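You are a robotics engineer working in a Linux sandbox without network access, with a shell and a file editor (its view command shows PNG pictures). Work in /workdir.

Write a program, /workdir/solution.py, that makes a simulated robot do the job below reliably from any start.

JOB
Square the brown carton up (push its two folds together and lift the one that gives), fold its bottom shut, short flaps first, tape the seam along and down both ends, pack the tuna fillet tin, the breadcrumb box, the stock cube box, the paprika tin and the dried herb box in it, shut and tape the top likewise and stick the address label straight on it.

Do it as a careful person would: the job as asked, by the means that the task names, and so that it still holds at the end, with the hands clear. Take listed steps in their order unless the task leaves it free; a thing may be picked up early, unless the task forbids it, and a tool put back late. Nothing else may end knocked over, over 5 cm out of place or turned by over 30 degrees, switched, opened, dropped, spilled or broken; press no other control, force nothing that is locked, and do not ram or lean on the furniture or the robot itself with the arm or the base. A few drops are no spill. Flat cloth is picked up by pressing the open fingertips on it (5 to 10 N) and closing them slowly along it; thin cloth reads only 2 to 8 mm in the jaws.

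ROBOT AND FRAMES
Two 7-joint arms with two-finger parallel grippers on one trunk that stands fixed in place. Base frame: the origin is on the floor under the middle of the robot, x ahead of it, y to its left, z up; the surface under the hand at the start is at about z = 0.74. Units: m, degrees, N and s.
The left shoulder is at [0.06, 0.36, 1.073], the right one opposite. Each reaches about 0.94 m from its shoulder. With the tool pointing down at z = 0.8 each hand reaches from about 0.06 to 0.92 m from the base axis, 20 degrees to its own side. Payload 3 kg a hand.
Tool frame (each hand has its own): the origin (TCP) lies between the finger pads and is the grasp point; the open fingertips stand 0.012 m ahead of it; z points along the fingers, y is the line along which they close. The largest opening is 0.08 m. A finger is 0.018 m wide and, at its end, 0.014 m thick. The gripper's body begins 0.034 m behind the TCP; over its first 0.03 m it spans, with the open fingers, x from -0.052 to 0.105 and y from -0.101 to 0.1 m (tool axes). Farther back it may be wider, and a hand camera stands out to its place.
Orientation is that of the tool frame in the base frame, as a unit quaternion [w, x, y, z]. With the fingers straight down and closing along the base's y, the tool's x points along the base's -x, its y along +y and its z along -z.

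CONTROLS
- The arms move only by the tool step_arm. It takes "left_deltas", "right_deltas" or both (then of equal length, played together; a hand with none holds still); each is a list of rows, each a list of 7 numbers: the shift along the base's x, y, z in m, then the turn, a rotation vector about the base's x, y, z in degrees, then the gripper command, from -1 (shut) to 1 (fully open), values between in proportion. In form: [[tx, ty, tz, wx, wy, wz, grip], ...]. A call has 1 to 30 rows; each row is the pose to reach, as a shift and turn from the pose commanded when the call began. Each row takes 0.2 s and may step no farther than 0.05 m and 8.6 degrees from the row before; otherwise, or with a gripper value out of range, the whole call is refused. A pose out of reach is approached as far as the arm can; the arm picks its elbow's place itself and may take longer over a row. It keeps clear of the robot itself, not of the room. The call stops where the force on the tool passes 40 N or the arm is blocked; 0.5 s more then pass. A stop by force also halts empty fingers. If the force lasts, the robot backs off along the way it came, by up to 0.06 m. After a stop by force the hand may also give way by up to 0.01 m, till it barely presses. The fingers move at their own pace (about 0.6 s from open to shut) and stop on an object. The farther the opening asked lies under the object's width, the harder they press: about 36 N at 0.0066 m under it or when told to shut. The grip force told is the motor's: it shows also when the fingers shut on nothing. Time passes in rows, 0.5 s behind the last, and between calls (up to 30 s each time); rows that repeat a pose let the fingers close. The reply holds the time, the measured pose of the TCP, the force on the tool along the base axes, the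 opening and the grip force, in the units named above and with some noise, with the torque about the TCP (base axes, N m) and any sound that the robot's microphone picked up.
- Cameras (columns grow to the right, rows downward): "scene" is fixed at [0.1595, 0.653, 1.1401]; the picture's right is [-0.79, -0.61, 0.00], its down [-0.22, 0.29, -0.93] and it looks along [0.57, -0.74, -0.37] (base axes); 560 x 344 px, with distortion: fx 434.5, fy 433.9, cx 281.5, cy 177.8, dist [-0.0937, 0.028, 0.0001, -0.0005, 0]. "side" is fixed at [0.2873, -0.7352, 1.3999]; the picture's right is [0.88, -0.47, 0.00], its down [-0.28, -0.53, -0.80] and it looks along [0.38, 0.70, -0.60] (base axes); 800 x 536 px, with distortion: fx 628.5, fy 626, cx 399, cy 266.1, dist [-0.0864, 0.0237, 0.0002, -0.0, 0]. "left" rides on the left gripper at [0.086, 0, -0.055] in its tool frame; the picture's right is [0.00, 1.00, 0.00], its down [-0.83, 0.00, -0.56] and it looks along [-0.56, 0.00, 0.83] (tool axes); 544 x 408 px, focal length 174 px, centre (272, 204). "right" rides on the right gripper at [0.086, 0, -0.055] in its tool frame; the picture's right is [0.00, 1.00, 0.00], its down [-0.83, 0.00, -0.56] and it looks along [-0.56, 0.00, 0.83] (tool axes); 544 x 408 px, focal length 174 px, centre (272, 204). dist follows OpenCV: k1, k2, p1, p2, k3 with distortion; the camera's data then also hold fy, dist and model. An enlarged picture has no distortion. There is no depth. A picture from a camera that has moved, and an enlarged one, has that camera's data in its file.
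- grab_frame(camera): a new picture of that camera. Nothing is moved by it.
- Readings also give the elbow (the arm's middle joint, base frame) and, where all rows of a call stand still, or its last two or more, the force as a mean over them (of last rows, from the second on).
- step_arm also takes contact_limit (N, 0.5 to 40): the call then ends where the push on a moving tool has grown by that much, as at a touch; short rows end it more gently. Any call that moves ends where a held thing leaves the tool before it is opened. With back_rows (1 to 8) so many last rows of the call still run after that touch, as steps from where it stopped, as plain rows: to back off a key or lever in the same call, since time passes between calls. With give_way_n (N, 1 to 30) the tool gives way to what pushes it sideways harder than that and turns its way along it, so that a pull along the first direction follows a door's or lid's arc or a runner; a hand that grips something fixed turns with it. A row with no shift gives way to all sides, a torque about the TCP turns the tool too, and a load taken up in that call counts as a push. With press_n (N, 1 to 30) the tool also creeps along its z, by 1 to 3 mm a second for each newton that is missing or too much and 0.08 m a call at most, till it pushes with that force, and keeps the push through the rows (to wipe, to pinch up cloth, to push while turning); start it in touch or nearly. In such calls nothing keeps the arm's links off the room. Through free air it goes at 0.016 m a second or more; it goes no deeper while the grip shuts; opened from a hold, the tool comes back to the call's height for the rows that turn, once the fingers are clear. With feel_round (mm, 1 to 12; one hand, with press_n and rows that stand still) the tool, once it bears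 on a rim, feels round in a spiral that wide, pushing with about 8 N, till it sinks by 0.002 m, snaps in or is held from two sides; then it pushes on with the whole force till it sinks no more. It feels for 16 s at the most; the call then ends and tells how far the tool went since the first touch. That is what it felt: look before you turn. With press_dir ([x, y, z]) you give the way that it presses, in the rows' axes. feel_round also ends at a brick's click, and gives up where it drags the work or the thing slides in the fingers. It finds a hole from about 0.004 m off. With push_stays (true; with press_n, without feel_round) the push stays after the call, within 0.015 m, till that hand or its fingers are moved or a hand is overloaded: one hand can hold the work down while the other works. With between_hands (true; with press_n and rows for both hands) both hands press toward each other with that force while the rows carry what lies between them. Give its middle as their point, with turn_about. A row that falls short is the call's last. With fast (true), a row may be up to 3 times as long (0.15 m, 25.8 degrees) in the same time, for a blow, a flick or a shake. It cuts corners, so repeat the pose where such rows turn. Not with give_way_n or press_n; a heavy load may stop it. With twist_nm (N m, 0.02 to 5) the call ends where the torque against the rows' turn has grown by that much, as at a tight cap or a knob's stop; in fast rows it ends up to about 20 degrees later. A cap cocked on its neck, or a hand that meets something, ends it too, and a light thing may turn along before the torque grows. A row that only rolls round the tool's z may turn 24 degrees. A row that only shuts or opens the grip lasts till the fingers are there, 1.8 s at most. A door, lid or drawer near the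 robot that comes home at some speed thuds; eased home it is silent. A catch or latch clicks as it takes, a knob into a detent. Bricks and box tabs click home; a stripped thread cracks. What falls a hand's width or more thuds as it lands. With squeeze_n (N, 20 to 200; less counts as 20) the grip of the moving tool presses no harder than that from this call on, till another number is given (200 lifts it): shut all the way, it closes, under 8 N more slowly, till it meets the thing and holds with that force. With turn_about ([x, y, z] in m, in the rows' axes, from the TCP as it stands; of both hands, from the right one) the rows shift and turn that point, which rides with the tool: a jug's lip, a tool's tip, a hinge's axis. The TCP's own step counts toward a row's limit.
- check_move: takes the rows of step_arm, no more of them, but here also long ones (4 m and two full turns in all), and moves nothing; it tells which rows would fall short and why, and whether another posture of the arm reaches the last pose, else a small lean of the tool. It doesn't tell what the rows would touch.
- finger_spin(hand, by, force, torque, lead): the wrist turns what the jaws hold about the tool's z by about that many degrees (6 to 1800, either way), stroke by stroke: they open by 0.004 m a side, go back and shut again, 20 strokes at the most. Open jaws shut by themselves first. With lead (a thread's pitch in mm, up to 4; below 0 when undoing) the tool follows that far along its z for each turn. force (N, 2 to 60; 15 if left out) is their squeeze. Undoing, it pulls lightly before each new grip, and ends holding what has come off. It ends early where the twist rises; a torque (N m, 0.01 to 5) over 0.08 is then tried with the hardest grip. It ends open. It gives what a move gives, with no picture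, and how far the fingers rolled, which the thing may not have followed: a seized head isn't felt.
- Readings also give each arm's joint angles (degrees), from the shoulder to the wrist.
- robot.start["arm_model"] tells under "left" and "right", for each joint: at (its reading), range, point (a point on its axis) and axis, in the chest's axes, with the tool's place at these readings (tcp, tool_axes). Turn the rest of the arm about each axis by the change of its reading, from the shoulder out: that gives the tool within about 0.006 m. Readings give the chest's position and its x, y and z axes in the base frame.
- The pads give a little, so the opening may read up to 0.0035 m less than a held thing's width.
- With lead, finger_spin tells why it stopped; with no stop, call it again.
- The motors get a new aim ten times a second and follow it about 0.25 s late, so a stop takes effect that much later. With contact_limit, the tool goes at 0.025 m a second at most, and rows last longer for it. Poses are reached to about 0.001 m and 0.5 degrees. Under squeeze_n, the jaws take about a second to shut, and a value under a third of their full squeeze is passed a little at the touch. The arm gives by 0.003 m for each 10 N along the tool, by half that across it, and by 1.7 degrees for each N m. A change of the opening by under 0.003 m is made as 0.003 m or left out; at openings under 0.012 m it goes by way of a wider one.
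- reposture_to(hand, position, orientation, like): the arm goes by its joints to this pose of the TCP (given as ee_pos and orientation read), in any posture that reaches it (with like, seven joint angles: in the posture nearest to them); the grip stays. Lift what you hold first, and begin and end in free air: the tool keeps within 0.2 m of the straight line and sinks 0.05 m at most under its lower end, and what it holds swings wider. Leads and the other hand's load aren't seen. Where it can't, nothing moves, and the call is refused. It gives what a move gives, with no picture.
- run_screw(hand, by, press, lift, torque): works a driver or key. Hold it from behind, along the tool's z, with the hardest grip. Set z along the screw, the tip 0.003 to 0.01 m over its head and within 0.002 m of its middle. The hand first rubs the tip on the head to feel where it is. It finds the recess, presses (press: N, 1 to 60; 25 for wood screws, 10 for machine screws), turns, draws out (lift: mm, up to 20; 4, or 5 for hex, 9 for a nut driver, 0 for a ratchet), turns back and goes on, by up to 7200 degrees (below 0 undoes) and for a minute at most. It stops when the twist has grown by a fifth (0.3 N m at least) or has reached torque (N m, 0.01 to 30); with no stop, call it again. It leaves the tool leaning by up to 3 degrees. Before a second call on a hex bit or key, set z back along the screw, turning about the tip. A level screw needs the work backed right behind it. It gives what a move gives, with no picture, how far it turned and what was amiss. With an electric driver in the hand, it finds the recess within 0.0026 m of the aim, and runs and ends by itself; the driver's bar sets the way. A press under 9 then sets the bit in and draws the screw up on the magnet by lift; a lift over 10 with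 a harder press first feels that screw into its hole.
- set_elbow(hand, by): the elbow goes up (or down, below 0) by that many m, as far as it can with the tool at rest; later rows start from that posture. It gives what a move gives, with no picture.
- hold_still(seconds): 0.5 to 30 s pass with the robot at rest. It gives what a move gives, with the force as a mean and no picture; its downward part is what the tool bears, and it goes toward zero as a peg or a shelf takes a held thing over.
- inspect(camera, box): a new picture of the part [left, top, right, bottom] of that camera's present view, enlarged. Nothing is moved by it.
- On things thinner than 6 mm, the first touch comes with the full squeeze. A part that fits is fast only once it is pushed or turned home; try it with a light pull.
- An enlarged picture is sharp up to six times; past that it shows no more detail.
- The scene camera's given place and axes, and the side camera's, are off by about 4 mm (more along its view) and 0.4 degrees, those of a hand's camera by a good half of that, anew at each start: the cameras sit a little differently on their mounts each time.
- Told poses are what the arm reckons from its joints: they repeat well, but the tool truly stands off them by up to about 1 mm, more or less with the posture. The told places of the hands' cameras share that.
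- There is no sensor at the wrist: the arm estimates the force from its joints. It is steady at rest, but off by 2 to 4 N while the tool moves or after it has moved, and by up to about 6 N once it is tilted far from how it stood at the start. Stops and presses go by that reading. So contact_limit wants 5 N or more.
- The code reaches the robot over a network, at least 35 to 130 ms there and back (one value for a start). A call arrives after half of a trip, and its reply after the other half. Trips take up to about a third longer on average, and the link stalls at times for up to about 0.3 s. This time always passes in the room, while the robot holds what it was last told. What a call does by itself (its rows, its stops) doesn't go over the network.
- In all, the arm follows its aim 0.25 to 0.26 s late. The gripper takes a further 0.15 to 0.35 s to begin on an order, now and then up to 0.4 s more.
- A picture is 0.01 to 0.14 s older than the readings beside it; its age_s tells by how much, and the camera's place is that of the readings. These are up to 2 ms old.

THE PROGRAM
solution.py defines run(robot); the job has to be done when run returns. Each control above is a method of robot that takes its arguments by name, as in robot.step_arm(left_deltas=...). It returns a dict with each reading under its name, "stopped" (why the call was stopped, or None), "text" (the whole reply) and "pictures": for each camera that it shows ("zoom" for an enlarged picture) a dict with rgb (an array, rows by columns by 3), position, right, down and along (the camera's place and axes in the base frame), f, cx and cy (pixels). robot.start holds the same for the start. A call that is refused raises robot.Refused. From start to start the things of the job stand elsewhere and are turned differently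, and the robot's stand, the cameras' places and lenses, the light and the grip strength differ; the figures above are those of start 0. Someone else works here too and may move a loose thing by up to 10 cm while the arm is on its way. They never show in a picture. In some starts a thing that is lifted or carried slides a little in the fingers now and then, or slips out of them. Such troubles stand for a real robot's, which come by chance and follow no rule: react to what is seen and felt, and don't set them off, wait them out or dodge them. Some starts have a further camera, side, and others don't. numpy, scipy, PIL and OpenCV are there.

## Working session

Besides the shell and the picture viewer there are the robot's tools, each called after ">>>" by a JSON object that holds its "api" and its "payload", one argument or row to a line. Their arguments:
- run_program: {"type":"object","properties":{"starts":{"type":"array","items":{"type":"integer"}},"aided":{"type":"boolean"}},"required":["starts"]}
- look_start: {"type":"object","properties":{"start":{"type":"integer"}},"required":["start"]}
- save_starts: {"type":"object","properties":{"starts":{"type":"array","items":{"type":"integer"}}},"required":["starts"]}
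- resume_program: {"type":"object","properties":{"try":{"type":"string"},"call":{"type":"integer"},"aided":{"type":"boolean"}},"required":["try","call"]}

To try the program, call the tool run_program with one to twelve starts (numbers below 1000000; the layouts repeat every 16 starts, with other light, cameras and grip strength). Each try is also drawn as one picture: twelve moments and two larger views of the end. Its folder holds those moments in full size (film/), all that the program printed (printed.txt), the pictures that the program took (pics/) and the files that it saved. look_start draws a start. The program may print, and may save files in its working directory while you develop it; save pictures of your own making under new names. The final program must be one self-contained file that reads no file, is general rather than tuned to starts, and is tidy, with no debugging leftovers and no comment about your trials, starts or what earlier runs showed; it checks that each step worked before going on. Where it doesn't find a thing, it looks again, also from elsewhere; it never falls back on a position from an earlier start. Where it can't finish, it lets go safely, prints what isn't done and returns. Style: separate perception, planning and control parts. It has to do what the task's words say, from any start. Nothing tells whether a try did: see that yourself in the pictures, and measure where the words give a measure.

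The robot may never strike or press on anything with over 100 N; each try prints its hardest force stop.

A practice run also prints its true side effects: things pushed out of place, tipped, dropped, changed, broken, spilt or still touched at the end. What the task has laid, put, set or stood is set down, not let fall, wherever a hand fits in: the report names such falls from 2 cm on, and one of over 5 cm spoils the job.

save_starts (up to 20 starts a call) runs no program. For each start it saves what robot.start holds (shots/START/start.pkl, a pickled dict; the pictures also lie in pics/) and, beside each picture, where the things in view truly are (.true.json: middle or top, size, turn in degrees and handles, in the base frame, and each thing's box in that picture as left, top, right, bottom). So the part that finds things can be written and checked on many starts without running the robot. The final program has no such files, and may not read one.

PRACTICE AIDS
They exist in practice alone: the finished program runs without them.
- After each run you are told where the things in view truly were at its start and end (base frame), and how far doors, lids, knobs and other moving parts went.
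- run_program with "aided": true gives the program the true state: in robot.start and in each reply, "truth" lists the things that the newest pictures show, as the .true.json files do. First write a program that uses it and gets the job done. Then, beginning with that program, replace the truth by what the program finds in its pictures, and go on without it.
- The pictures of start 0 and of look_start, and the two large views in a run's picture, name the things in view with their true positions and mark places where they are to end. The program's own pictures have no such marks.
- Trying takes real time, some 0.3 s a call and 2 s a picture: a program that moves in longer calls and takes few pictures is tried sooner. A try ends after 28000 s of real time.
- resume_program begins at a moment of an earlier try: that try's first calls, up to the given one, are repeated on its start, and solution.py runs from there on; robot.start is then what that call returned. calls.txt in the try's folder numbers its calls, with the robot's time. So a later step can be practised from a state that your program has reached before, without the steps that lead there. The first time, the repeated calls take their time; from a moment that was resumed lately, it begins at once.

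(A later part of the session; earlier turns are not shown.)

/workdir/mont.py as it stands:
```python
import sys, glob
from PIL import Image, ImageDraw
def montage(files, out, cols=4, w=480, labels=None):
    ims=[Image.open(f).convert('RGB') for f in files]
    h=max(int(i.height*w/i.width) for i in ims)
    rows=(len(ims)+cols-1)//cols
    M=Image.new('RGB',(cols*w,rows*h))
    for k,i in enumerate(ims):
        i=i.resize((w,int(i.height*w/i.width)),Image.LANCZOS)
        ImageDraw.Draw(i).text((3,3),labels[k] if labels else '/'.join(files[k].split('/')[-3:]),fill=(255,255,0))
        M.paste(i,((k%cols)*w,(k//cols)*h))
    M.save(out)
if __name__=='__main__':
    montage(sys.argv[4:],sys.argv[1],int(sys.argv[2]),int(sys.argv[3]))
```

```bash
cd /workdir; cat dev/lib.py; echo ------; cat dev/steps.py; echo -----; cat runs/041_start0/solution.py
```

```text
import numpy as np, json, pickle, time
from scipy.spatial.transform import Rotation as Rot
np.set_printoptions(precision=4, suppress=True, linewidth=160)
def unit(v):
    v=np.asarray(v,float); return v/np.linalg.norm(v)
def rot(axis,deg):
    return Rot.from_rotvec(unit(axis)*np.radians(deg)).as_matrix()
X,Y,Z=np.eye(3)
DOWN=np.array([[-1,0,0],[0,1,0],[0,0,-1.]]).T
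def frame(z,y=None,x=None):
    z=unit(z)
    if y is not None:
        y=unit(np.asarray(y,float)-z*np.dot(y,z)); x=np.cross(y,z)
    else:
        x=unit(np.asarray(x,float)-z*np.dot(x,z)); y=np.cross(z,x)
    return np.column_stack([x,y,z])
def down(yaw=0): return rot(Z,yaw)@DOWN
def quat2R(q): return Rot.from_quat([q[1],q[2],q[3],q[0]]).as_matrix()
def R2quat(R):
    q=Rot.from_matrix(R).as_quat(); return [float(q[3]),float(q[0]),float(q[1]),float(q[2])]
def rv(R): return np.degrees(Rot.from_matrix(R).as_rotvec())
def gcmd(w): return float(np.clip(w/0.04-1,-1,1))
class Bot:
    def __init__(s,robot):
        s.r=robot; s.last=robot.start; s.cmd={}; s.grip={}; s.n=0; s.verbose=True
        for h in('left','right'):
            s.sync(h)
            s.grip[h]=0.0 if s.last[h+'_grasp_force']>3 else s.last[h+'_opening']
    def pos(s,h): return np.array(s.last[h+'_ee_pos'])
    def R(s,h): return quat2R(s.last[h+'_orientation'])
    def F(s,h): return np.array(s.last[h+'_wrist_force'])
    def T(s,h): return np.array(s.last[h+'_wrist_torque'])
    def sync(s,h): s.cmd[h]=(s.pos(h),s.R(h))
    def call(s,name,**k):
        s.n+=1
        r=getattr(s.r,name)(**k)
        if 'left_ee_pos' in r: s.last=r
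        return r
    def show(s,tag='',hands=('left','right')):
        o=f'[{s.n}] t={s.last["t"]} {tag}'
        for h in hands:
            o+=f' |{h[0]} p{s.pos(h)} F{s.F(h)} T{s.T(h)} o{s.last[h+"_opening"]} g{s.last[h+"_grasp_force"]}'
            e=np.linalg.norm(s.pos(h)-s.cmd[h][0]); a=np.linalg.norm(rv(s.R(h)@s.cmd[h][1].T))
            if e>0.003 or a>1.5: o+=f' ERR {e*1000:.0f}mm {a:.1f}deg'
        if s.last.get('stopped'): o+=' STOP '+str(s.last['stopped'])
        for l in s.last['text'].split('\n'):
            if 'sound' in l.lower() or 'hear' in l.lower(): o+=' ## '+l
        print(o)
    def play(s,rows,tag='',**k):
        """rows: {hand:[(p,R,opening)...]}"""
        n=len(next(iter(rows.values()))); i=0
        while i<n:
            j=min(n,i+30)
            for h in rows:
                for m in range(i,j):
                    if np.linalg.norm(rv(rows[h][m][1]@s.cmd[h][1].T))>165: j=m; break
            a={h+'_deltas':[[*map(float,p-s.cmd[h][0]),*map(float,rv(R@s.cmd[h][1].T)),gcmd(g)] for p,R,g in rows[h][i:j]] for h in rows}
            r=s.call('step_arm',**a,**k)
            for h in rows:
                s.cmd[h]=rows[h][j-1][:2]; s.grip[h]=rows[h][j-1][2]
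            if s.verbose: s.show(tag,tuple(rows))
            short=any(np.linalg.norm(s.pos(h)-s.cmd[h][0])>0.02 for h in rows) and 'press_n' not in k
            if short and not r['stopped']: print('   SHORT',s.n,[l[:200] for l in r['text'].split('\n') if 'reach' in l],[s.last[h+'_joint angles'] for h in rows])
            if short: r['stopped']=r['stopped'] or 'short'
            if r['stopped'] or 'press_n' in k or 'give_way_n' in k:
                for h in rows: s.sync(h)
            if r['stopped']: return r
            i=j
        return r
    def go(s,left=None,right=None,v=0.04,w=7.5,tag='',hold=0,**k):
        """each: list of waypoints (p,R,g), None entries keep; both lists same length"""
        W={h:([x] if isinstance(x,tuple) else x) for h,x in(('left',left),('right',right)) if x is not None}
        cur={h:(*s.cmd[h],s.grip[h]) for h in W}; rows={h:[] for h in W}
        for i in range(max(len(x) for x in W.values())):
            nxt={}
            for h in W:
                t=W[h][min(i,len(W[h])-1)]; t=tuple(t)+(None,)*(3-len(t))
                nxt[h]=tuple(cur[h][m] if t[m] is None else (np.asarray(t[m],float) if m<2 else t[m]) for m in range(3))
            n=max(max(int(np.ceil(np.linalg.norm(nxt[h][0]-cur[h][0])/v-1e-6)),int(np.ceil(np.linalg.norm(rv(nxt[h][1]@cur[h][1].T))/w-1e-6)),1) for h in W)
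            for h in W:
                d=Rot.from_matrix(nxt[h][1]@cur[h][1].T).as_rotvec()
                for m in range(1,n+1):
                    f=m/n
                    rows[h].append((cur[h][0]+f*(nxt[h][0]-cur[h][0]),Rot.from_rotvec(d*f).as_matrix()@cur[h][1],nxt[h][2]))
            cur=nxt
        for h in W: rows[h]+=[rows[h][-1]]*hold
        return s.play(rows,tag,**k)
    def mv(s,h,*wp,**k): return s.go(**{h:list(wp)},**k)
    def pic(s,cam,box=None):
        if box is None: r=s.call('grab_frame',camera=cam); p=r['pictures'][cam]
        else: r=s.call('inspect',camera=cam,box=[int(b) for b in box]); p=r['pictures']['zoom']
        s.truth={t['name']:t for t in r.get('truth',[])}
        return p
    def at(s,cam,P,half):
        """zoom of a camera on a world point; half = half width in m"""
        c=s.camera(cam); H,W=c['rgb'].shape[:2]
        u,v=project(c,P); d=np.dot(np.asarray(P)-c['position'],c['along']); w=min(max(half*c['f']/d,W/12),W/2); h=w*H/W
        u=np.clip(u,w,W-w); v=np.clip(v,h,H-h)
        return s.pic(cam,[u-w,v-h,u+w,v+h])
    def camera(s,cam):
        if cam in('scene','side'): return s.fixed[cam]
        c=dict(s.fixed[cam]); R=s.R(cam)
        c['position']=s.pos(cam)+R@np.array([0.086,0,-0.055]); c['right']=R@Y; c['down']=R@unit([-0.826,0,-0.563]); c['along']=R@unit([-0.563,0,0.826])
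        return c
    @property
    def fixed(s):
        if not hasattr(s,'_f'):
            s._f=s.r.start.get('pictures') or {}
            if 'scene' not in s._f or 'left' not in s._f: s._f=pickle.load(open(f'/workdir/shots/{START[0]}/start.pkl','rb'))['pictures']
        return s._f
    def state(s,cam='side',P=None,half=0.3,tag=''):
        p=s.pic(cam) if P is None else s.at(cam,P,half)
        o=[]
        for n,t in s.truth.items():
            if n=='brown carton': o.append(f"C{t['centre']} yaw{t['yaw']} tilt{t['tilt']}")
            elif n.startswith('brown carton') and 'now' in t: o.append(''.join(w[0].upper()+(w[1] if w in('back','bottom') else '') for w in n.split()[2:])+f"={t['now']:g}")
            elif 'gun' in n or 'tape' in n: o.append(f"{n}{t.get('centre')} yaw{t.get('yaw')} tilt{t.get('tilt')}")
        print('    STATE',tag,' '.join(sorted(o)))
        return p
START=[0]
def project(c,P):
    d=np.asarray(P,float)-np.array(c['position']); z=d@np.array(c['along'])
    x=d@np.array(c['right'])/z; y=d@np.array(c['down'])/z
    if c.get('dist') is not None:
        k=c['dist']; r2=x*x+y*y; f=1+k[0]*r2+k[1]*r2*r2; x,y=x*f,y*f
    return np.stack([c['cx']+c['f']*x,c['cy']+c.get('fy',c['f'])*y],-1)
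def ray(c,u,v):
    x=(np.asarray(u,float)-c['cx'])/c['f']; y=(np.asarray(v,float)-c['cy'])/c.get('fy',c['f'])
    if c.get('dist') is not None:
        k=c['dist']; x0,y0=x,y
        for _ in range(8):
            r2=x*x+y*y; f=1+k[0]*r2+k[1]*r2*r2; x,y=x0/f,y0/f
    return x[...,None]*np.array(c['right'])+y[...,None]*np.array(c['down'])+np.array(c['along'])
def onz(c,u,v,z):
    d=ray(c,u,v); p=np.array(c['position']); return p+d*((z-p[2])/d[...,2])[...,None]
def look_pose(cam,target,up=Z):
    """tool pose with camera at cam looking at target; the picture's down is toward `up` (camera hangs upside down when tool points ahead)"""
    a=unit(np.array(target)-np.array(cam)); d=unit(np.array(up,float)-a*np.dot(up,a)); r=np.cross(d,a)
    C=np.column_stack([r,d,a]); Ct=np.column_stack([Y,unit([-0.826,0,-0.563]),unit([-0.563,0,0.826])])
    R=C@Ct.T
    return np.array(cam)-R@np.array([0.086,0,-0.055]),R
def carton(b,cam='side'):
    b.state(cam)
    t=b.truth['brown carton']; c=np.array(t['centre']); c[2]=0.742; a=np.radians(t['yaw']); u=np.array([np.cos(a),np.sin(a),0]); w=np.cross(Z,u)
    return c,u,w
def walls(b,tag='',cam='scene',P=(0.66,-0.2,0.8),half=0.3):
    b.at(cam,np.array(P),half); T=b.truth
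    W=[T[k]['now'] for k in ('brown carton right wall','brown carton left wall') if k in T]
    C=T.get('brown carton',{})
    fl={''.join(w[0].upper() for w in k.split()[2:4])+('' if 'back' not in k else 'a'):t['now'] for k,t in T.items() if 'flap' in k and abs(t['now'])>1}
    print(b.n,tag,'FL',b.F('left'),'FR',b.F('right'),'W',W[:1],'C',C.get('centre'),C.get('yaw'),C.get('tilt'),fl,b.last['stopped'] or '')
    return W[0] if W else None
------
from lib import *
MAT=0.742
def slide(b,c,u,goal,h='right'):
    """goal = where the front wall's centre is to be, carton along -y"""
    yaw=np.degrees(np.arctan2(u[1],u[0]))+90
    m=c+u*0.075
    b.mv(h,(m+Z*0.06,down(yaw),0.08),(m+Z*0.027,))
    b.mv(h,(None,),press_n=6,hold=8)
    b.mv(h,(np.array([goal[0],goal[1]-0.075,b.pos(h)[2]]),down(0.06*-yaw)),press_n=6,v=0.01,w=2)
    b.mv(h,(b.pos(h)+Z*0.1,))
def edge_tool(u,side,tilt,cam=1):
    z=-Z*np.cos(np.radians(tilt))-side*u*np.sin(np.radians(tilt))
    return frame(z,x=side*u*cam)
def edge_tcp(edge,R,cam=1): return edge-R@np.array([-0.009*cam,0,0.012])
def square(b,c,u,w,top=152,log=lambda t:None):
    RL=edge_tool(u,-1,7); RR=edge_tool(u,1,20,-1)
    pl=edge_tcp(c-u*0.11+Z*0.004,RL); pr=edge_tcp(c+u*0.26+Z*0.0075,RR,-1)
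    b.go([(pl-u*0.012+Z*0.12,RL,0.04),(pl-u*0.012+Z*0.01,)],[(pr+u*0.015+Z*0.12,RR,0.04),(pr+u*0.015+Z*0.01,)])
    k=0.016
    b.go([(pl-u*0.012,),(pl,),(pl+u*k,)],[(pr+u*0.015,),(pr,),(pr-u*k,)],v=0.004,hold=2); log('pushed')
    d=lambda th: u*np.cos(np.radians(th))+Z*np.sin(np.radians(th))
    p0=pr-0.15*d(2)
    b.go([(pl+u*k,)],[(p0+0.15*d(th)-u*k,) for th in (4,6,8,10,13,16,20)],v=0.003); log(20)
    def both(th,kl=0.004,kr=0.004,ax=0.0):
        sh=0.15*(np.cos(np.radians(20))-np.cos(np.radians(th)))
        t=np.interp(th,[50,84],[7,26]); R=edge_tool(u,-1,t)
        return (edge_tcp(c+u*(sh-0.11+kl)+Z*(0.0045+0.018*np.sin(np.radians(t))),R),R),(p0+(0.15-ax)*d(th)+u*(sh-kr),)
    W=[both(t) for t in range(24,67,6)]+[both(t,0.002,0.002,0.002) for t in(72,78)]+[both(84,0.002,0.002,0.005)]
    b.go([x[0] for x in W],[x[1] for x in W],v=0.01,hold=1); log(84)
    pl=b.cmd['left'][0]
    b.mv('left',(pl-u*0.012+Z*0.003,),(pl-u*0.05+Z*0.1,),(pl-u*0.3+Z*0.28,down(0))); log('left away')
    H=both(84,kr=0,ax=0)[1][0]-0.15*d(84)
    def over(A,ax):
        b.mv('right',*[(H+(0.15-np.interp(t,[100,125],ax))*d(t),) for t in A],v=0.015,hold=1); log(A[-1])
    over(list(range(90,top-3,6))+[top],[0.005,0.007])
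    over(list(range(top-6,77,-6)),[-0.003,0.005])
    b.mv('right',(b.pos('right')+u*0.03+Z*0.05,)); log('released')
def hinges(b,cam='scene',P=(0.66,-0.2,0.85),half=0.3,tag=''):
    b.at(cam,np.array(P),half); T=b.truth; C=T.get('brown carton',{})
    o={''.join(w[0].upper()+(w[1] if w in('back','bottom') else '') for w in k.split()[2:4]):t['now'] for k,t in T.items() if k.startswith('brown carton') and 'now' in t}
    print(b.n,tag,'FL',b.F('left'),'FR',b.F('right'),'C',C.get('centre'),C.get('yaw'),C.get('tilt'),' '.join(f'{k}={v:g}' for k,v in sorted(o.items()) if abs(v)>0.5),(b.last['stopped'] or '')[:90])
    return T
def stand(b,c,u,w,goal,log=lambda t:None):
    """c front wall centre on mat"""
    hinge=c+u*0.012-w*0.0455+Z*0.153
    def tool(p): return frame(w*np.sin(np.radians(p))-Z*np.cos(np.radians(p)),x=u)
    R=tool(60); P=hinge-R[:,2]*0.063; n=w*0.5+Z*0.866
    b.mv('right',(P+Z*0.15,down(0),0.08),(P+Z*0.14,down(80)),(P-R[:,2]*0.08+Z*0.06,R,0.08),(P-R[:,2]*0.05-n*0.015,),(P-n*0.015,))
    b.mv('right',(P-n*0.01,None,0.03),(P,None,0.0),v=0.003,hold=3); log('pinched')
    # turn about the far lower edge, which slides toward the robot
    far=c+u*0.012+w*0.1205
    W=[]
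    for a in range(10,91,10):
        Q=rot(-u,a); p=np.interp(a,[0,30,90],[60,60,0])
        H=far-w*0.2*a/90+Z*0.012*min(1,a/20)+Q@(hinge-far); R=tool(p)
        W.append((H-R[:,2]*0.063,R))
    b.mv('right',*W[:4]); log(40)
    b.mv('right',*W[4:],hold=1); log(90)
    R=down(6); P=np.array([goal[0],goal[1]-0.076,MAT+0.241-0.010])
    b.mv('right',(P+Z*0.025,R),hold=1); log('turned')
    b.mv('right',(P,),v=0.005,hold=1); log('down')
    b.mv('right',(None,None,0.04),hold=3); b.mv('right',(P+Z*0.06,)); log('let go')
def gather(b,P=(0.67,-0.17,0.87)):
    T={}
    for cam in('scene','side'):
        b.at(cam,np.array(P),0.3); T.update(b.truth)
    return T
def upright(b):
    """centre (xy of the tube's axis, z of the walls' middle), long axis a (toward +x), skew direction of short walls s (toward +y)"""
    T=gather(b); C=T['brown carton']; f=np.array(C['centre'])
    k=np.array(T['brown carton back wall']['centre']); m=(f+k)/2
    y=np.radians(C['yaw']); a=np.array([np.cos(y),np.sin(y),0]); a=a*np.sign(a[0])
    s=unit((f-k)*[1,1,0]); s=s*np.sign(s[1])
    print('   upright',m,np.degrees(np.arctan2(a[1],a[0])).round(1),np.degrees(np.arccos(a@s)).round(1),{n[13:]:t['now'] for n,t in T.items() if 'flap' in n and abs(t['now'])>3})
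    return m,a,s
def short_flap(b,h,H,n,a,side,top=130,log=lambda t:None,e=0.02):
    """H hinge middle (inner face), n inward, a long axis, side = unit vector toward which the camera points"""
    m=unit(n+a*np.sign(a@n)); R=frame(-Z,x=side-m*np.dot(side,m)); s=np.cross(Z,n); off=-s*np.sign(s@side)*e
    def tip(beta,pre=1):
        t=np.radians(beta); r=0.075 if beta<=90 else 0.061
        p=(n*np.sin(t)+Z*np.cos(t))*r+(-n*np.cos(t)+Z*np.sin(t))*0.0035
        return (H+off+p+Z*(0.012-pre*np.interp(beta,[15,35],[0.0025,0]))+n*(0 if beta<=90 else 0.014),)
    s0=tip(0)[0]
    b.mv(h,(s0+Z*0.04,R,0.0),(s0+Z*0.008,),hold=2)
    b.mv(h,(s0,),*[tip(t) for t in (5,10,15,22,30,40,50,60,70,80,90,100,110,120,130,135) if t<=top],v=0.006,hold=1); log(top)
    b.mv(h,*[tip(t) for t in (120,110,100,90,80,70,60)],v=0.012)
    p=b.cmd[h][0]; b.mv(h,(p+Z*0.09,)); log('up')
def long_flaps(b,m,a,hz,start=0,log=lambda t:None):
    s=np.cross(Z,a); W={}
    for h,sg in(('left',1),('right',-1)):
        o=s*sg; R=frame(-Z*np.cos(np.radians(32))-o*np.sin(np.radians(32)),x=o); H=np.array([m[0],m[1],hz])+o*0.075
        def at(beta,r,gap=0.0):
            t=np.radians(beta); p=(-o*np.sin(t)+Z*np.cos(t))*r+(o*np.cos(t)+Z*np.sin(t))*(0.0035+gap+max(0,0.018*np.sin(t-np.radians(58))))
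            return (H+p-R@np.array([-0.009,0,0.012]),R,0.05)
        p=at(start,0.06,0.015)
        W[h]=[[(p[0]+Z*0.08+o*0.03,R,0.05),p],[at(t,np.interp(t,[30,90],[0.06,0.048])) for t in range(start,91,10)],[at(t,0.05) for t in(70,50,35,20)],[(at(20,0.06)[0]+o*0.12+Z*0.08,)]]
    for i,v in enumerate((0.04,0.008,0.015,0.04)):
        b.go(W['left'][i],W['right'][i],v=v,hold=2 if i==1 else 0); log(i)
def splay(b,m,a,hz,tops=(70,),log=lambda t:None,tilt=20):
    s=np.cross(Z,a); tl=np.radians(tilt)
    def at(sg,beta,r=0.058,gap=0.0):
        o=s*sg; R=frame(-Z*np.cos(tl)-o*np.sin(tl),x=o); H=np.array([m[0],m[1],hz])+o*0.075
        t=np.radians(beta); n=-o*np.cos(t)+Z*np.sin(t)
        e=0.009 if beta<90-tilt else -0.009
        return (H+(o*np.sin(t)+Z*np.cos(t))*r+n*gap-R@np.array([e,0,0.012]),R,0.05)
    def go(f,**k): b.go(f(1),f(-1),**k)
    go(lambda g:[(at(g,0,gap=0.012)[0]+Z*0.07,)+at(g,0)[1:],at(g,0,gap=0.012)])
    cur=0
    for top in tops:
        go(lambda g:[at(g,t,0.058 if t<90-tilt else 0.05) for t in list(range(cur,top,10))+[top]],v=0.008,hold=1); log(top)
        cur=max(0,int(0.73*top-45))
        go(lambda g:[at(g,t,0.055) for t in range(top-10,cur-1,-10)],v=0.015,hold=1); log('rest')
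        if b.last['stopped']: break
    go(lambda g:[(b.cmd['left' if g>0 else 'right'][0]+Z*0.08+s*g*0.02,)])

def long_flap(b,h,m,a,hz,start,tilt=45,log=lambda t:None):
    o=np.cross(Z,a)*(1 if h=='left' else -1); tl=np.radians(tilt)
    R=frame(-Z*np.cos(tl)-o*np.sin(tl),x=o); H=np.array([m[0],m[1],hz])+o*0.075
    def at(beta,r,gap=0.0):
        t=np.radians(beta); p=(-o*np.sin(t)+Z*np.cos(t))*r+(o*np.cos(t)+Z*np.sin(t))*(0.0035+gap+max(0,0.018*np.sin(t-np.radians(90-tilt))))
        return (H+p-R@np.array([-0.009,0,0.012]),R,0.06)
    p=at(start-18,0.06)
    b.mv(h,(p[0]+Z*0.12+o*0.05,R,0.06),(p[0]+o*0.05,),p)
    b.mv(h,*[at(t,0.06) for t in range(int(start)-10,30,10)],at(30,0.06),v=0.012,hold=1); log(30)
    b.mv(h,*[at(t,0.06) for t in range(40,81,10)],at(90,0.06),v=0.008,hold=1); log(90)
    return at
def close_long(b,m,a,hz,start,log=lambda t:None):
    s=np.cross(Z,a); P=np.array([m[0],m[1],hz+0.012])-s*0.04; R=frame(-Z,x=-s)
    b.mv('right',(P+Z*0.1,R,0.08),(P+Z*0.04,)); b.mv('right',(P-Z*0.001,),v=0.008,hold=1); log('held')
    atl=long_flap(b,'left',m,a,hz,start,45,log)
    b.mv('right',(P+Z*0.12,),(P+Z*0.12-s*0.15,)); log('out')
    atr=long_flap(b,'right',m,a,hz,start,45,log)
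    b.go([atl(t,0.06) for t in(75,60,45,30)],[atr(t,0.06) for t in(75,60,45,30)],v=0.015)
    b.go((b.cmd['left'][0]+s*0.08+Z*0.08,),(b.cmd['right'][0]-s*0.08+Z*0.08,)); log('free')
def gunpose(roller,phi,a=X):
    t=np.radians(phi); gx=-a*np.cos(t)+Z*np.sin(t); gz=-np.cross(Z,a); gy=np.cross(gz,gx); G=np.column_stack([gx,gy,gz])
    return roller+G@np.array([-0.1775,0.033,0.008]), G@DOWN
def tapes(b,tag='',cam='scene',P=(0.66,-0.19,0.9),half=0.2):
    b.at(cam,np.array(P),half); T=b.truth; C=T.get('brown carton',{}); G=T.get('red tape gun',{})
    o={''.join(w[0].upper()+(w[1] if w in('back','bottom') else '') for w in k.split()[2:4]):t['now'] for k,t in T.items() if k.startswith('brown carton') and 'now' in t}
    print(b.n,tag,'FL',b.F('left'),'FR',b.F('right'),'TR',b.T('right'),'pR',b.pos('right'),'C',C.get('centre'),C.get('yaw'),C.get('tilt'),'G',G.get('centre'),G.get('tilt'),' '.join(f'{k}={v:g}' for k,v in sorted(o.items()) if abs(v)>0.5),(b.last['stopped'] or '')[:90],[l for l in b.last['text'].split('\n') if 'sound' in l.lower() or 'hear' in l.lower()])
    for k,t in T.items():
        if ('tape' in k and 'gun' not in k) or 'strip' in k: print('     ',t)
def close_hold(b,m,a,hz,start,xl,xr,log=lambda t:None):
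    s=np.cross(Z,a); P=np.array([m[0],m[1],hz+0.012])-s*0.04; R=frame(-Z,x=-s)
    b.mv('right',(P+Z*0.1,R,0.08),(P+Z*0.04,)); b.mv('right',(P-Z*0.001,),v=0.008,hold=1); log('held')
    atl=long_flap(b,'left',m,a,hz,start,45,log)
    b.mv('right',(P+Z*0.12,),(P+Z*0.12-s*0.15,)); log('out')
    atr=long_flap(b,'right',m+a*xr,a,hz,start,45,log)
    b.mv('right',atr(96,0.06),v=0.004)
    b.mv('left',*[atl(t,0.06) for t in(75,60,45,30)],v=0.015)
    pt=np.radians(40); R=frame(a*np.sin(pt)-Z*np.cos(pt),y=s); P=np.array([m[0],m[1],hz+0.0035])+a*xl-R@np.array([0.009,0,0.012])
    b.mv('left',(b.cmd['left'][0]+s*0.05+Z*0.06+a*xl*1.3,),(P+Z*0.09+s*0.1+a*xl*0.3,R,0.04),(P+Z*0.07+s*0.01,)); log('over')
    b.mv('left',(P+Z*0.02,),(P-Z*0.008,),v=0.006,hold=1); log('both')
    b.mv('right',(b.cmd['right'][0]-s*0.08+Z*0.08,)); log('free')
def getgun(b):
    g=np.array([0.70,-0.551,0.766])
    b.mv('right',(g+Z*0.22+Y*0.1,down(0),0.05),(g+Z*0.15,),(g+Z*0.04,)); b.mv('right',(g,),v=0.01,hold=1)
    b.mv('right',(None,None,0.0),hold=5)
    b.mv('right',(g+Z*0.25,))
-----
import sys; sys.path.insert(0,'/workdir/dev')
from steps import *
def run(robot):
    b=Bot(robot); b.verbose=False
    c=np.array([0.6625,-0.1855,0.912]); a=rot(Z,1)@X; s=np.cross(Z,a)
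    def log(t,P=(0.72,-0.19,0.92)):
        b.at('scene',P,0.08); G=b.truth.get('red tape gun',{}); T=b.truth
        print(t,'FL',b.F('left'),'FR',b.F('right'),b.T('right'),b.pos('right'),G.get('centre'),T.get('brown carton',{}).get('centre'),b.last['stopped'],[l for l in b.last['text'].split('\n') if 'hear' in l.lower()])
    far=c+a*(0.1118+0.012)
    g=lambda p,phi=-95:gunpose(p,phi,a)
    b.mv('right',g(far-s*0.1+Z*0.025),g(far+a*0.008+Z*0.025),g(far+a*0.01-Z*0.04),hold=1)
    d=-0.006
    b.mv('right',g(far+a*d-Z*0.04),v=0.003,hold=2); log('far')
    b.mv('right',g(far+a*d-Z*0.005),v=0.005)
    e=c+a*0.1118
    b.mv('right',*[g(e+0.006*(a*np.cos(t)+Z*np.sin(t))) for t in np.radians([0,45,90])],g(e-a*0.02+Z*0.008),v=0.003)
    b.mv('right',g(e-a*0.12+Z*0.008),v=0.008,hold=1); log('top2')
    R=frame(-Z-s,x=s); P=c+s*0.055+a*0.02-R@np.array([0.009,0,0.012])
    p=b.pos('left')
    b.mv('left',(p+Z*0.02-a*0.02,),(p+Z*0.05+s*0.15-a*0.03,),(P+Z*0.03+s*0.06,R,0.06),(P+Z*0.01,))
    b.mv('left',(P-Z*0.003,),v=0.004,hold=1); log('left on')
    n=c-a*0.1118; N=(0.55,-0.19,0.88); F=-140
    b.mv('right',g(n+a*0.02+Z*0.006,F),v=0.008,w=4); log('near',N)
    b.mv('right',g(n-a*0.004+Z*0.006,F),g(n-a*0.014+Z*0.0,F),g(n-a*0.014-Z*0.018,F),v=0.003); log('edge',N)
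    b.mv('right',g(n-a*0.009-Z*0.02,F),v=0.003); log('in',N)
    b.mv('right',g(n-a*0.009-Z*0.035,F),v=0.005); log('down',N)
    b.mv('right',g(n-a*0.009-Z*0.05,F),v=0.005); log('down',N)
    for phi in(-130,-120,-110,-100):
        b.mv('right',g(n-a*(0.009+max(0,phi+130)*0.0004)-Z*0.05,phi),w=3,hold=2); log(phi,N)
    b.mv('right',g(n-a*0.02-Z*0.07,phi),v=0.005); log('away',N)
    b.mv('right',g(n-a*0.06-Z*0.07,phi),v=0.005); log('away',N)
    b.mv('right',g(n-a*0.06+Z*0.07-s*0.15,phi)); log('away',N)
```

```bash
cd /workdir; cat dev/kin.py; cat runs/028_start0/solution.py; tail -30 runs/041_start0/calls.txt
```

```text
import numpy as np, pickle
from lib import *
S0=pickle.load(open('/workdir/shots/0/start.pkl','rb'))
def rodr(a,t):
    K=np.array([[0,-a[2],a[1]],[a[2],0,-a[0]],[-a[1],a[0],0]]); return np.eye(3)+np.sin(t)*K+(1-np.cos(t))*K@K
class Arm:
    def __init__(s,h,start=S0):
        m=start['arm_model'][h]; s.h=h; s.at=np.array(m['at']); s.rng=np.array(m['range']); o=np.array(start['chest position']); C=np.array(start['chest axes']).T
        s.pt=[o+C@np.array(p) for p in m['point']]; s.ax=[unit(C@np.array(a)) for a in m['axis']]
        s.p0=o+C@np.array(m['tcp']); s.R0=C@np.array(m['tool_axes']).T
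    def fk(s,q,full=False):
        R=np.eye(3); t=np.zeros(3); P=[];A=[]
        for i in range(7):
            P.append(R@s.pt[i]+t); A.append(R@s.ax[i])
            Q=rodr(s.ax[i],np.radians(q[i]-s.at[i])); t=R@(s.pt[i]-Q@s.pt[i])+t; R=R@Q
        p=R@s.p0+t; Rt=R@s.R0
        return (p,Rt,np.array(P),np.array(A)) if full else (p,Rt)
    def margin(s,q): return np.min(np.minimum(q-s.rng[:,0],s.rng[:,1]-q))
    def ik(s,p,R,q0,it=60,null=0.0):
        q=np.array(q0,float); mid=s.rng.mean(1); half=(s.rng[:,1]-s.rng[:,0])/2
        for k in range(it):
            pp,RR,P,A=s.fk(q,True)
            e=np.r_[p-pp,0.3*Rot.from_matrix(R@RR.T).as_rotvec()]
            if np.linalg.norm(e)<2e-4 and (null==0 or k>it-10): break
            J=np.vstack([np.cross(A,pp-P).T,0.3*A.T]); n=np.linalg.norm(e)
            if n>0.1: e=e*0.1/n
            Ji=J.T@np.linalg.inv(J@J.T+1e-4*np.eye(6)); dq=Ji@e
            if null and k<it-12:
                g=-((q-mid)/half)**7; dq=dq+(np.eye(7)-Ji@J)@g*null
            q=np.clip(q+np.degrees(dq),s.rng[:,0],s.rng[:,1])
        pp,RR=s.fk(q); return q,np.linalg.norm(p-pp)+0.3*np.linalg.norm(Rot.from_matrix(R@RR.T).as_rotvec())
    def all(s,p,R,n=20,seed=0):
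        rg=np.random.default_rng(seed); out=[]
        for i in range(n):
            q0=s.at if i==0 else s.rng[:,0]+(s.rng[:,1]-s.rng[:,0])*(0.1+0.8*rg.random(7))
            q,e=s.ik(p,R,q0,null=0.3)
            if e<1e-3 and not any(np.abs(q-o).max()<15 for o in out): out.append(q)
        return sorted(out,key=lambda q:-s.margin(q))
    def path(s,poses,q0=None,null=0.15):
        q=s.at if q0 is None else q0; out=[]
        for p,R in poses:
            q,e=s.ik(p,R,q,it=20,null=null); out.append((q,e))
        return out
def interp(wps,v=0.03,w=8):
    out=[wps[0]]
    for (p0,R0),(p1,R1) in zip(wps,wps[1:]):
        d=Rot.from_matrix(R1@R0.T).as_rotvec(); n=max(1,int(np.ceil(max(np.linalg.norm(p1-p0)/v,np.degrees(np.linalg.norm(d))/w))))
        out+=[(p0+(p1-p0)*i/n,Rot.from_rotvec(d*i/n).as_matrix()@R0) for i in range(1,n+1)]
    return out
ARM={h:Arm(h) for h in('left','right')}
import sys; sys.path.insert(0,'/workdir/dev')
from steps import *
def run(robot):
    b=Bot(robot); b.verbose=False; log=lambda t: hinges(b,tag=t)
    b.go((np.array([0.65,0.05,1.08]),down(-80)),(b.pos('right')+Z*0.03-Y*0.05,down(80)))
    m,a,s=upright(b)
    splay(b,m,a,m[2]+0.0455,(80,))
    b.mv('left',(np.array([0.6,0.2,1.1]),))
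    for e in (-1,1):
        m,a,s=upright(b); n=np.cross(Z,s); n=-e*n*np.sign(n@a)
        short_flap(b,'right',m+a*e*0.11+Z*0.042,n,a,-Y,125,log)
    m,a,s=upright(b)
    close_long(b,m,a,m[2]+0.0455,-42,log)
    upright(b)
97 170.8 s step_arm
98 174.2 s step_arm
99 174.3 s inspect
100 179.6 s step_arm
101 181.2 s step_arm
102 181.3 s inspect
103 187.5 s step_arm
104 187.5 s inspect
105 191.7 s step_arm
106 191.8 s inspect
107 192.8 s step_arm
108 192.8 s inspect
109 194.0 s step_arm
110 194.1 s inspect
111 195.3 s step_arm
112 195.3 s inspect
113 197.1 s step_arm
114 197.2 s inspect
115 199.0 s step_arm
116 199.0 s inspect
117 200.8 s step_arm
118 200.9 s inspect
119 202.6 s step_arm
120 202.7 s inspect
121 204.2 s step_arm
122 204.2 s inspect
123 206.6 s step_arm
124 206.7 s inspect
125 208.5 s step_arm
126 208.5 s inspect
```

```bash
cd /workdir; ls runs/041_start0 runs/041_start0/pics | head -80; python3 mont.py v/a.png 2 800 start0/pics/000_side.png start0/pics/000_scene.png start0/pics/000_left.png start0/pics/000_right.png
```

```text
runs/041_start0:
calls.txt
film
film.png
pics
printed.txt
solution.py

runs/041_start0/pics:
125_zoom.json
125_zoom.png
129_zoom.json
129_zoom.png
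133_zoom.json
133_zoom.png
135_zoom.json
135_zoom.png
138_zoom.json
138_zoom.png
140_zoom.json
140_zoom.png
142_zoom.json
142_zoom.png
144_zoom.json
144_zoom.png
146_zoom.json
146_zoom.png
148_zoom.json
148_zoom.png
150_zoom.json
150_zoom.png
153_zoom.json
153_zoom.png
155_zoom.json
155_zoom.png
157_zoom.json
157_zoom.png
159_zoom.json
159_zoom.png
```

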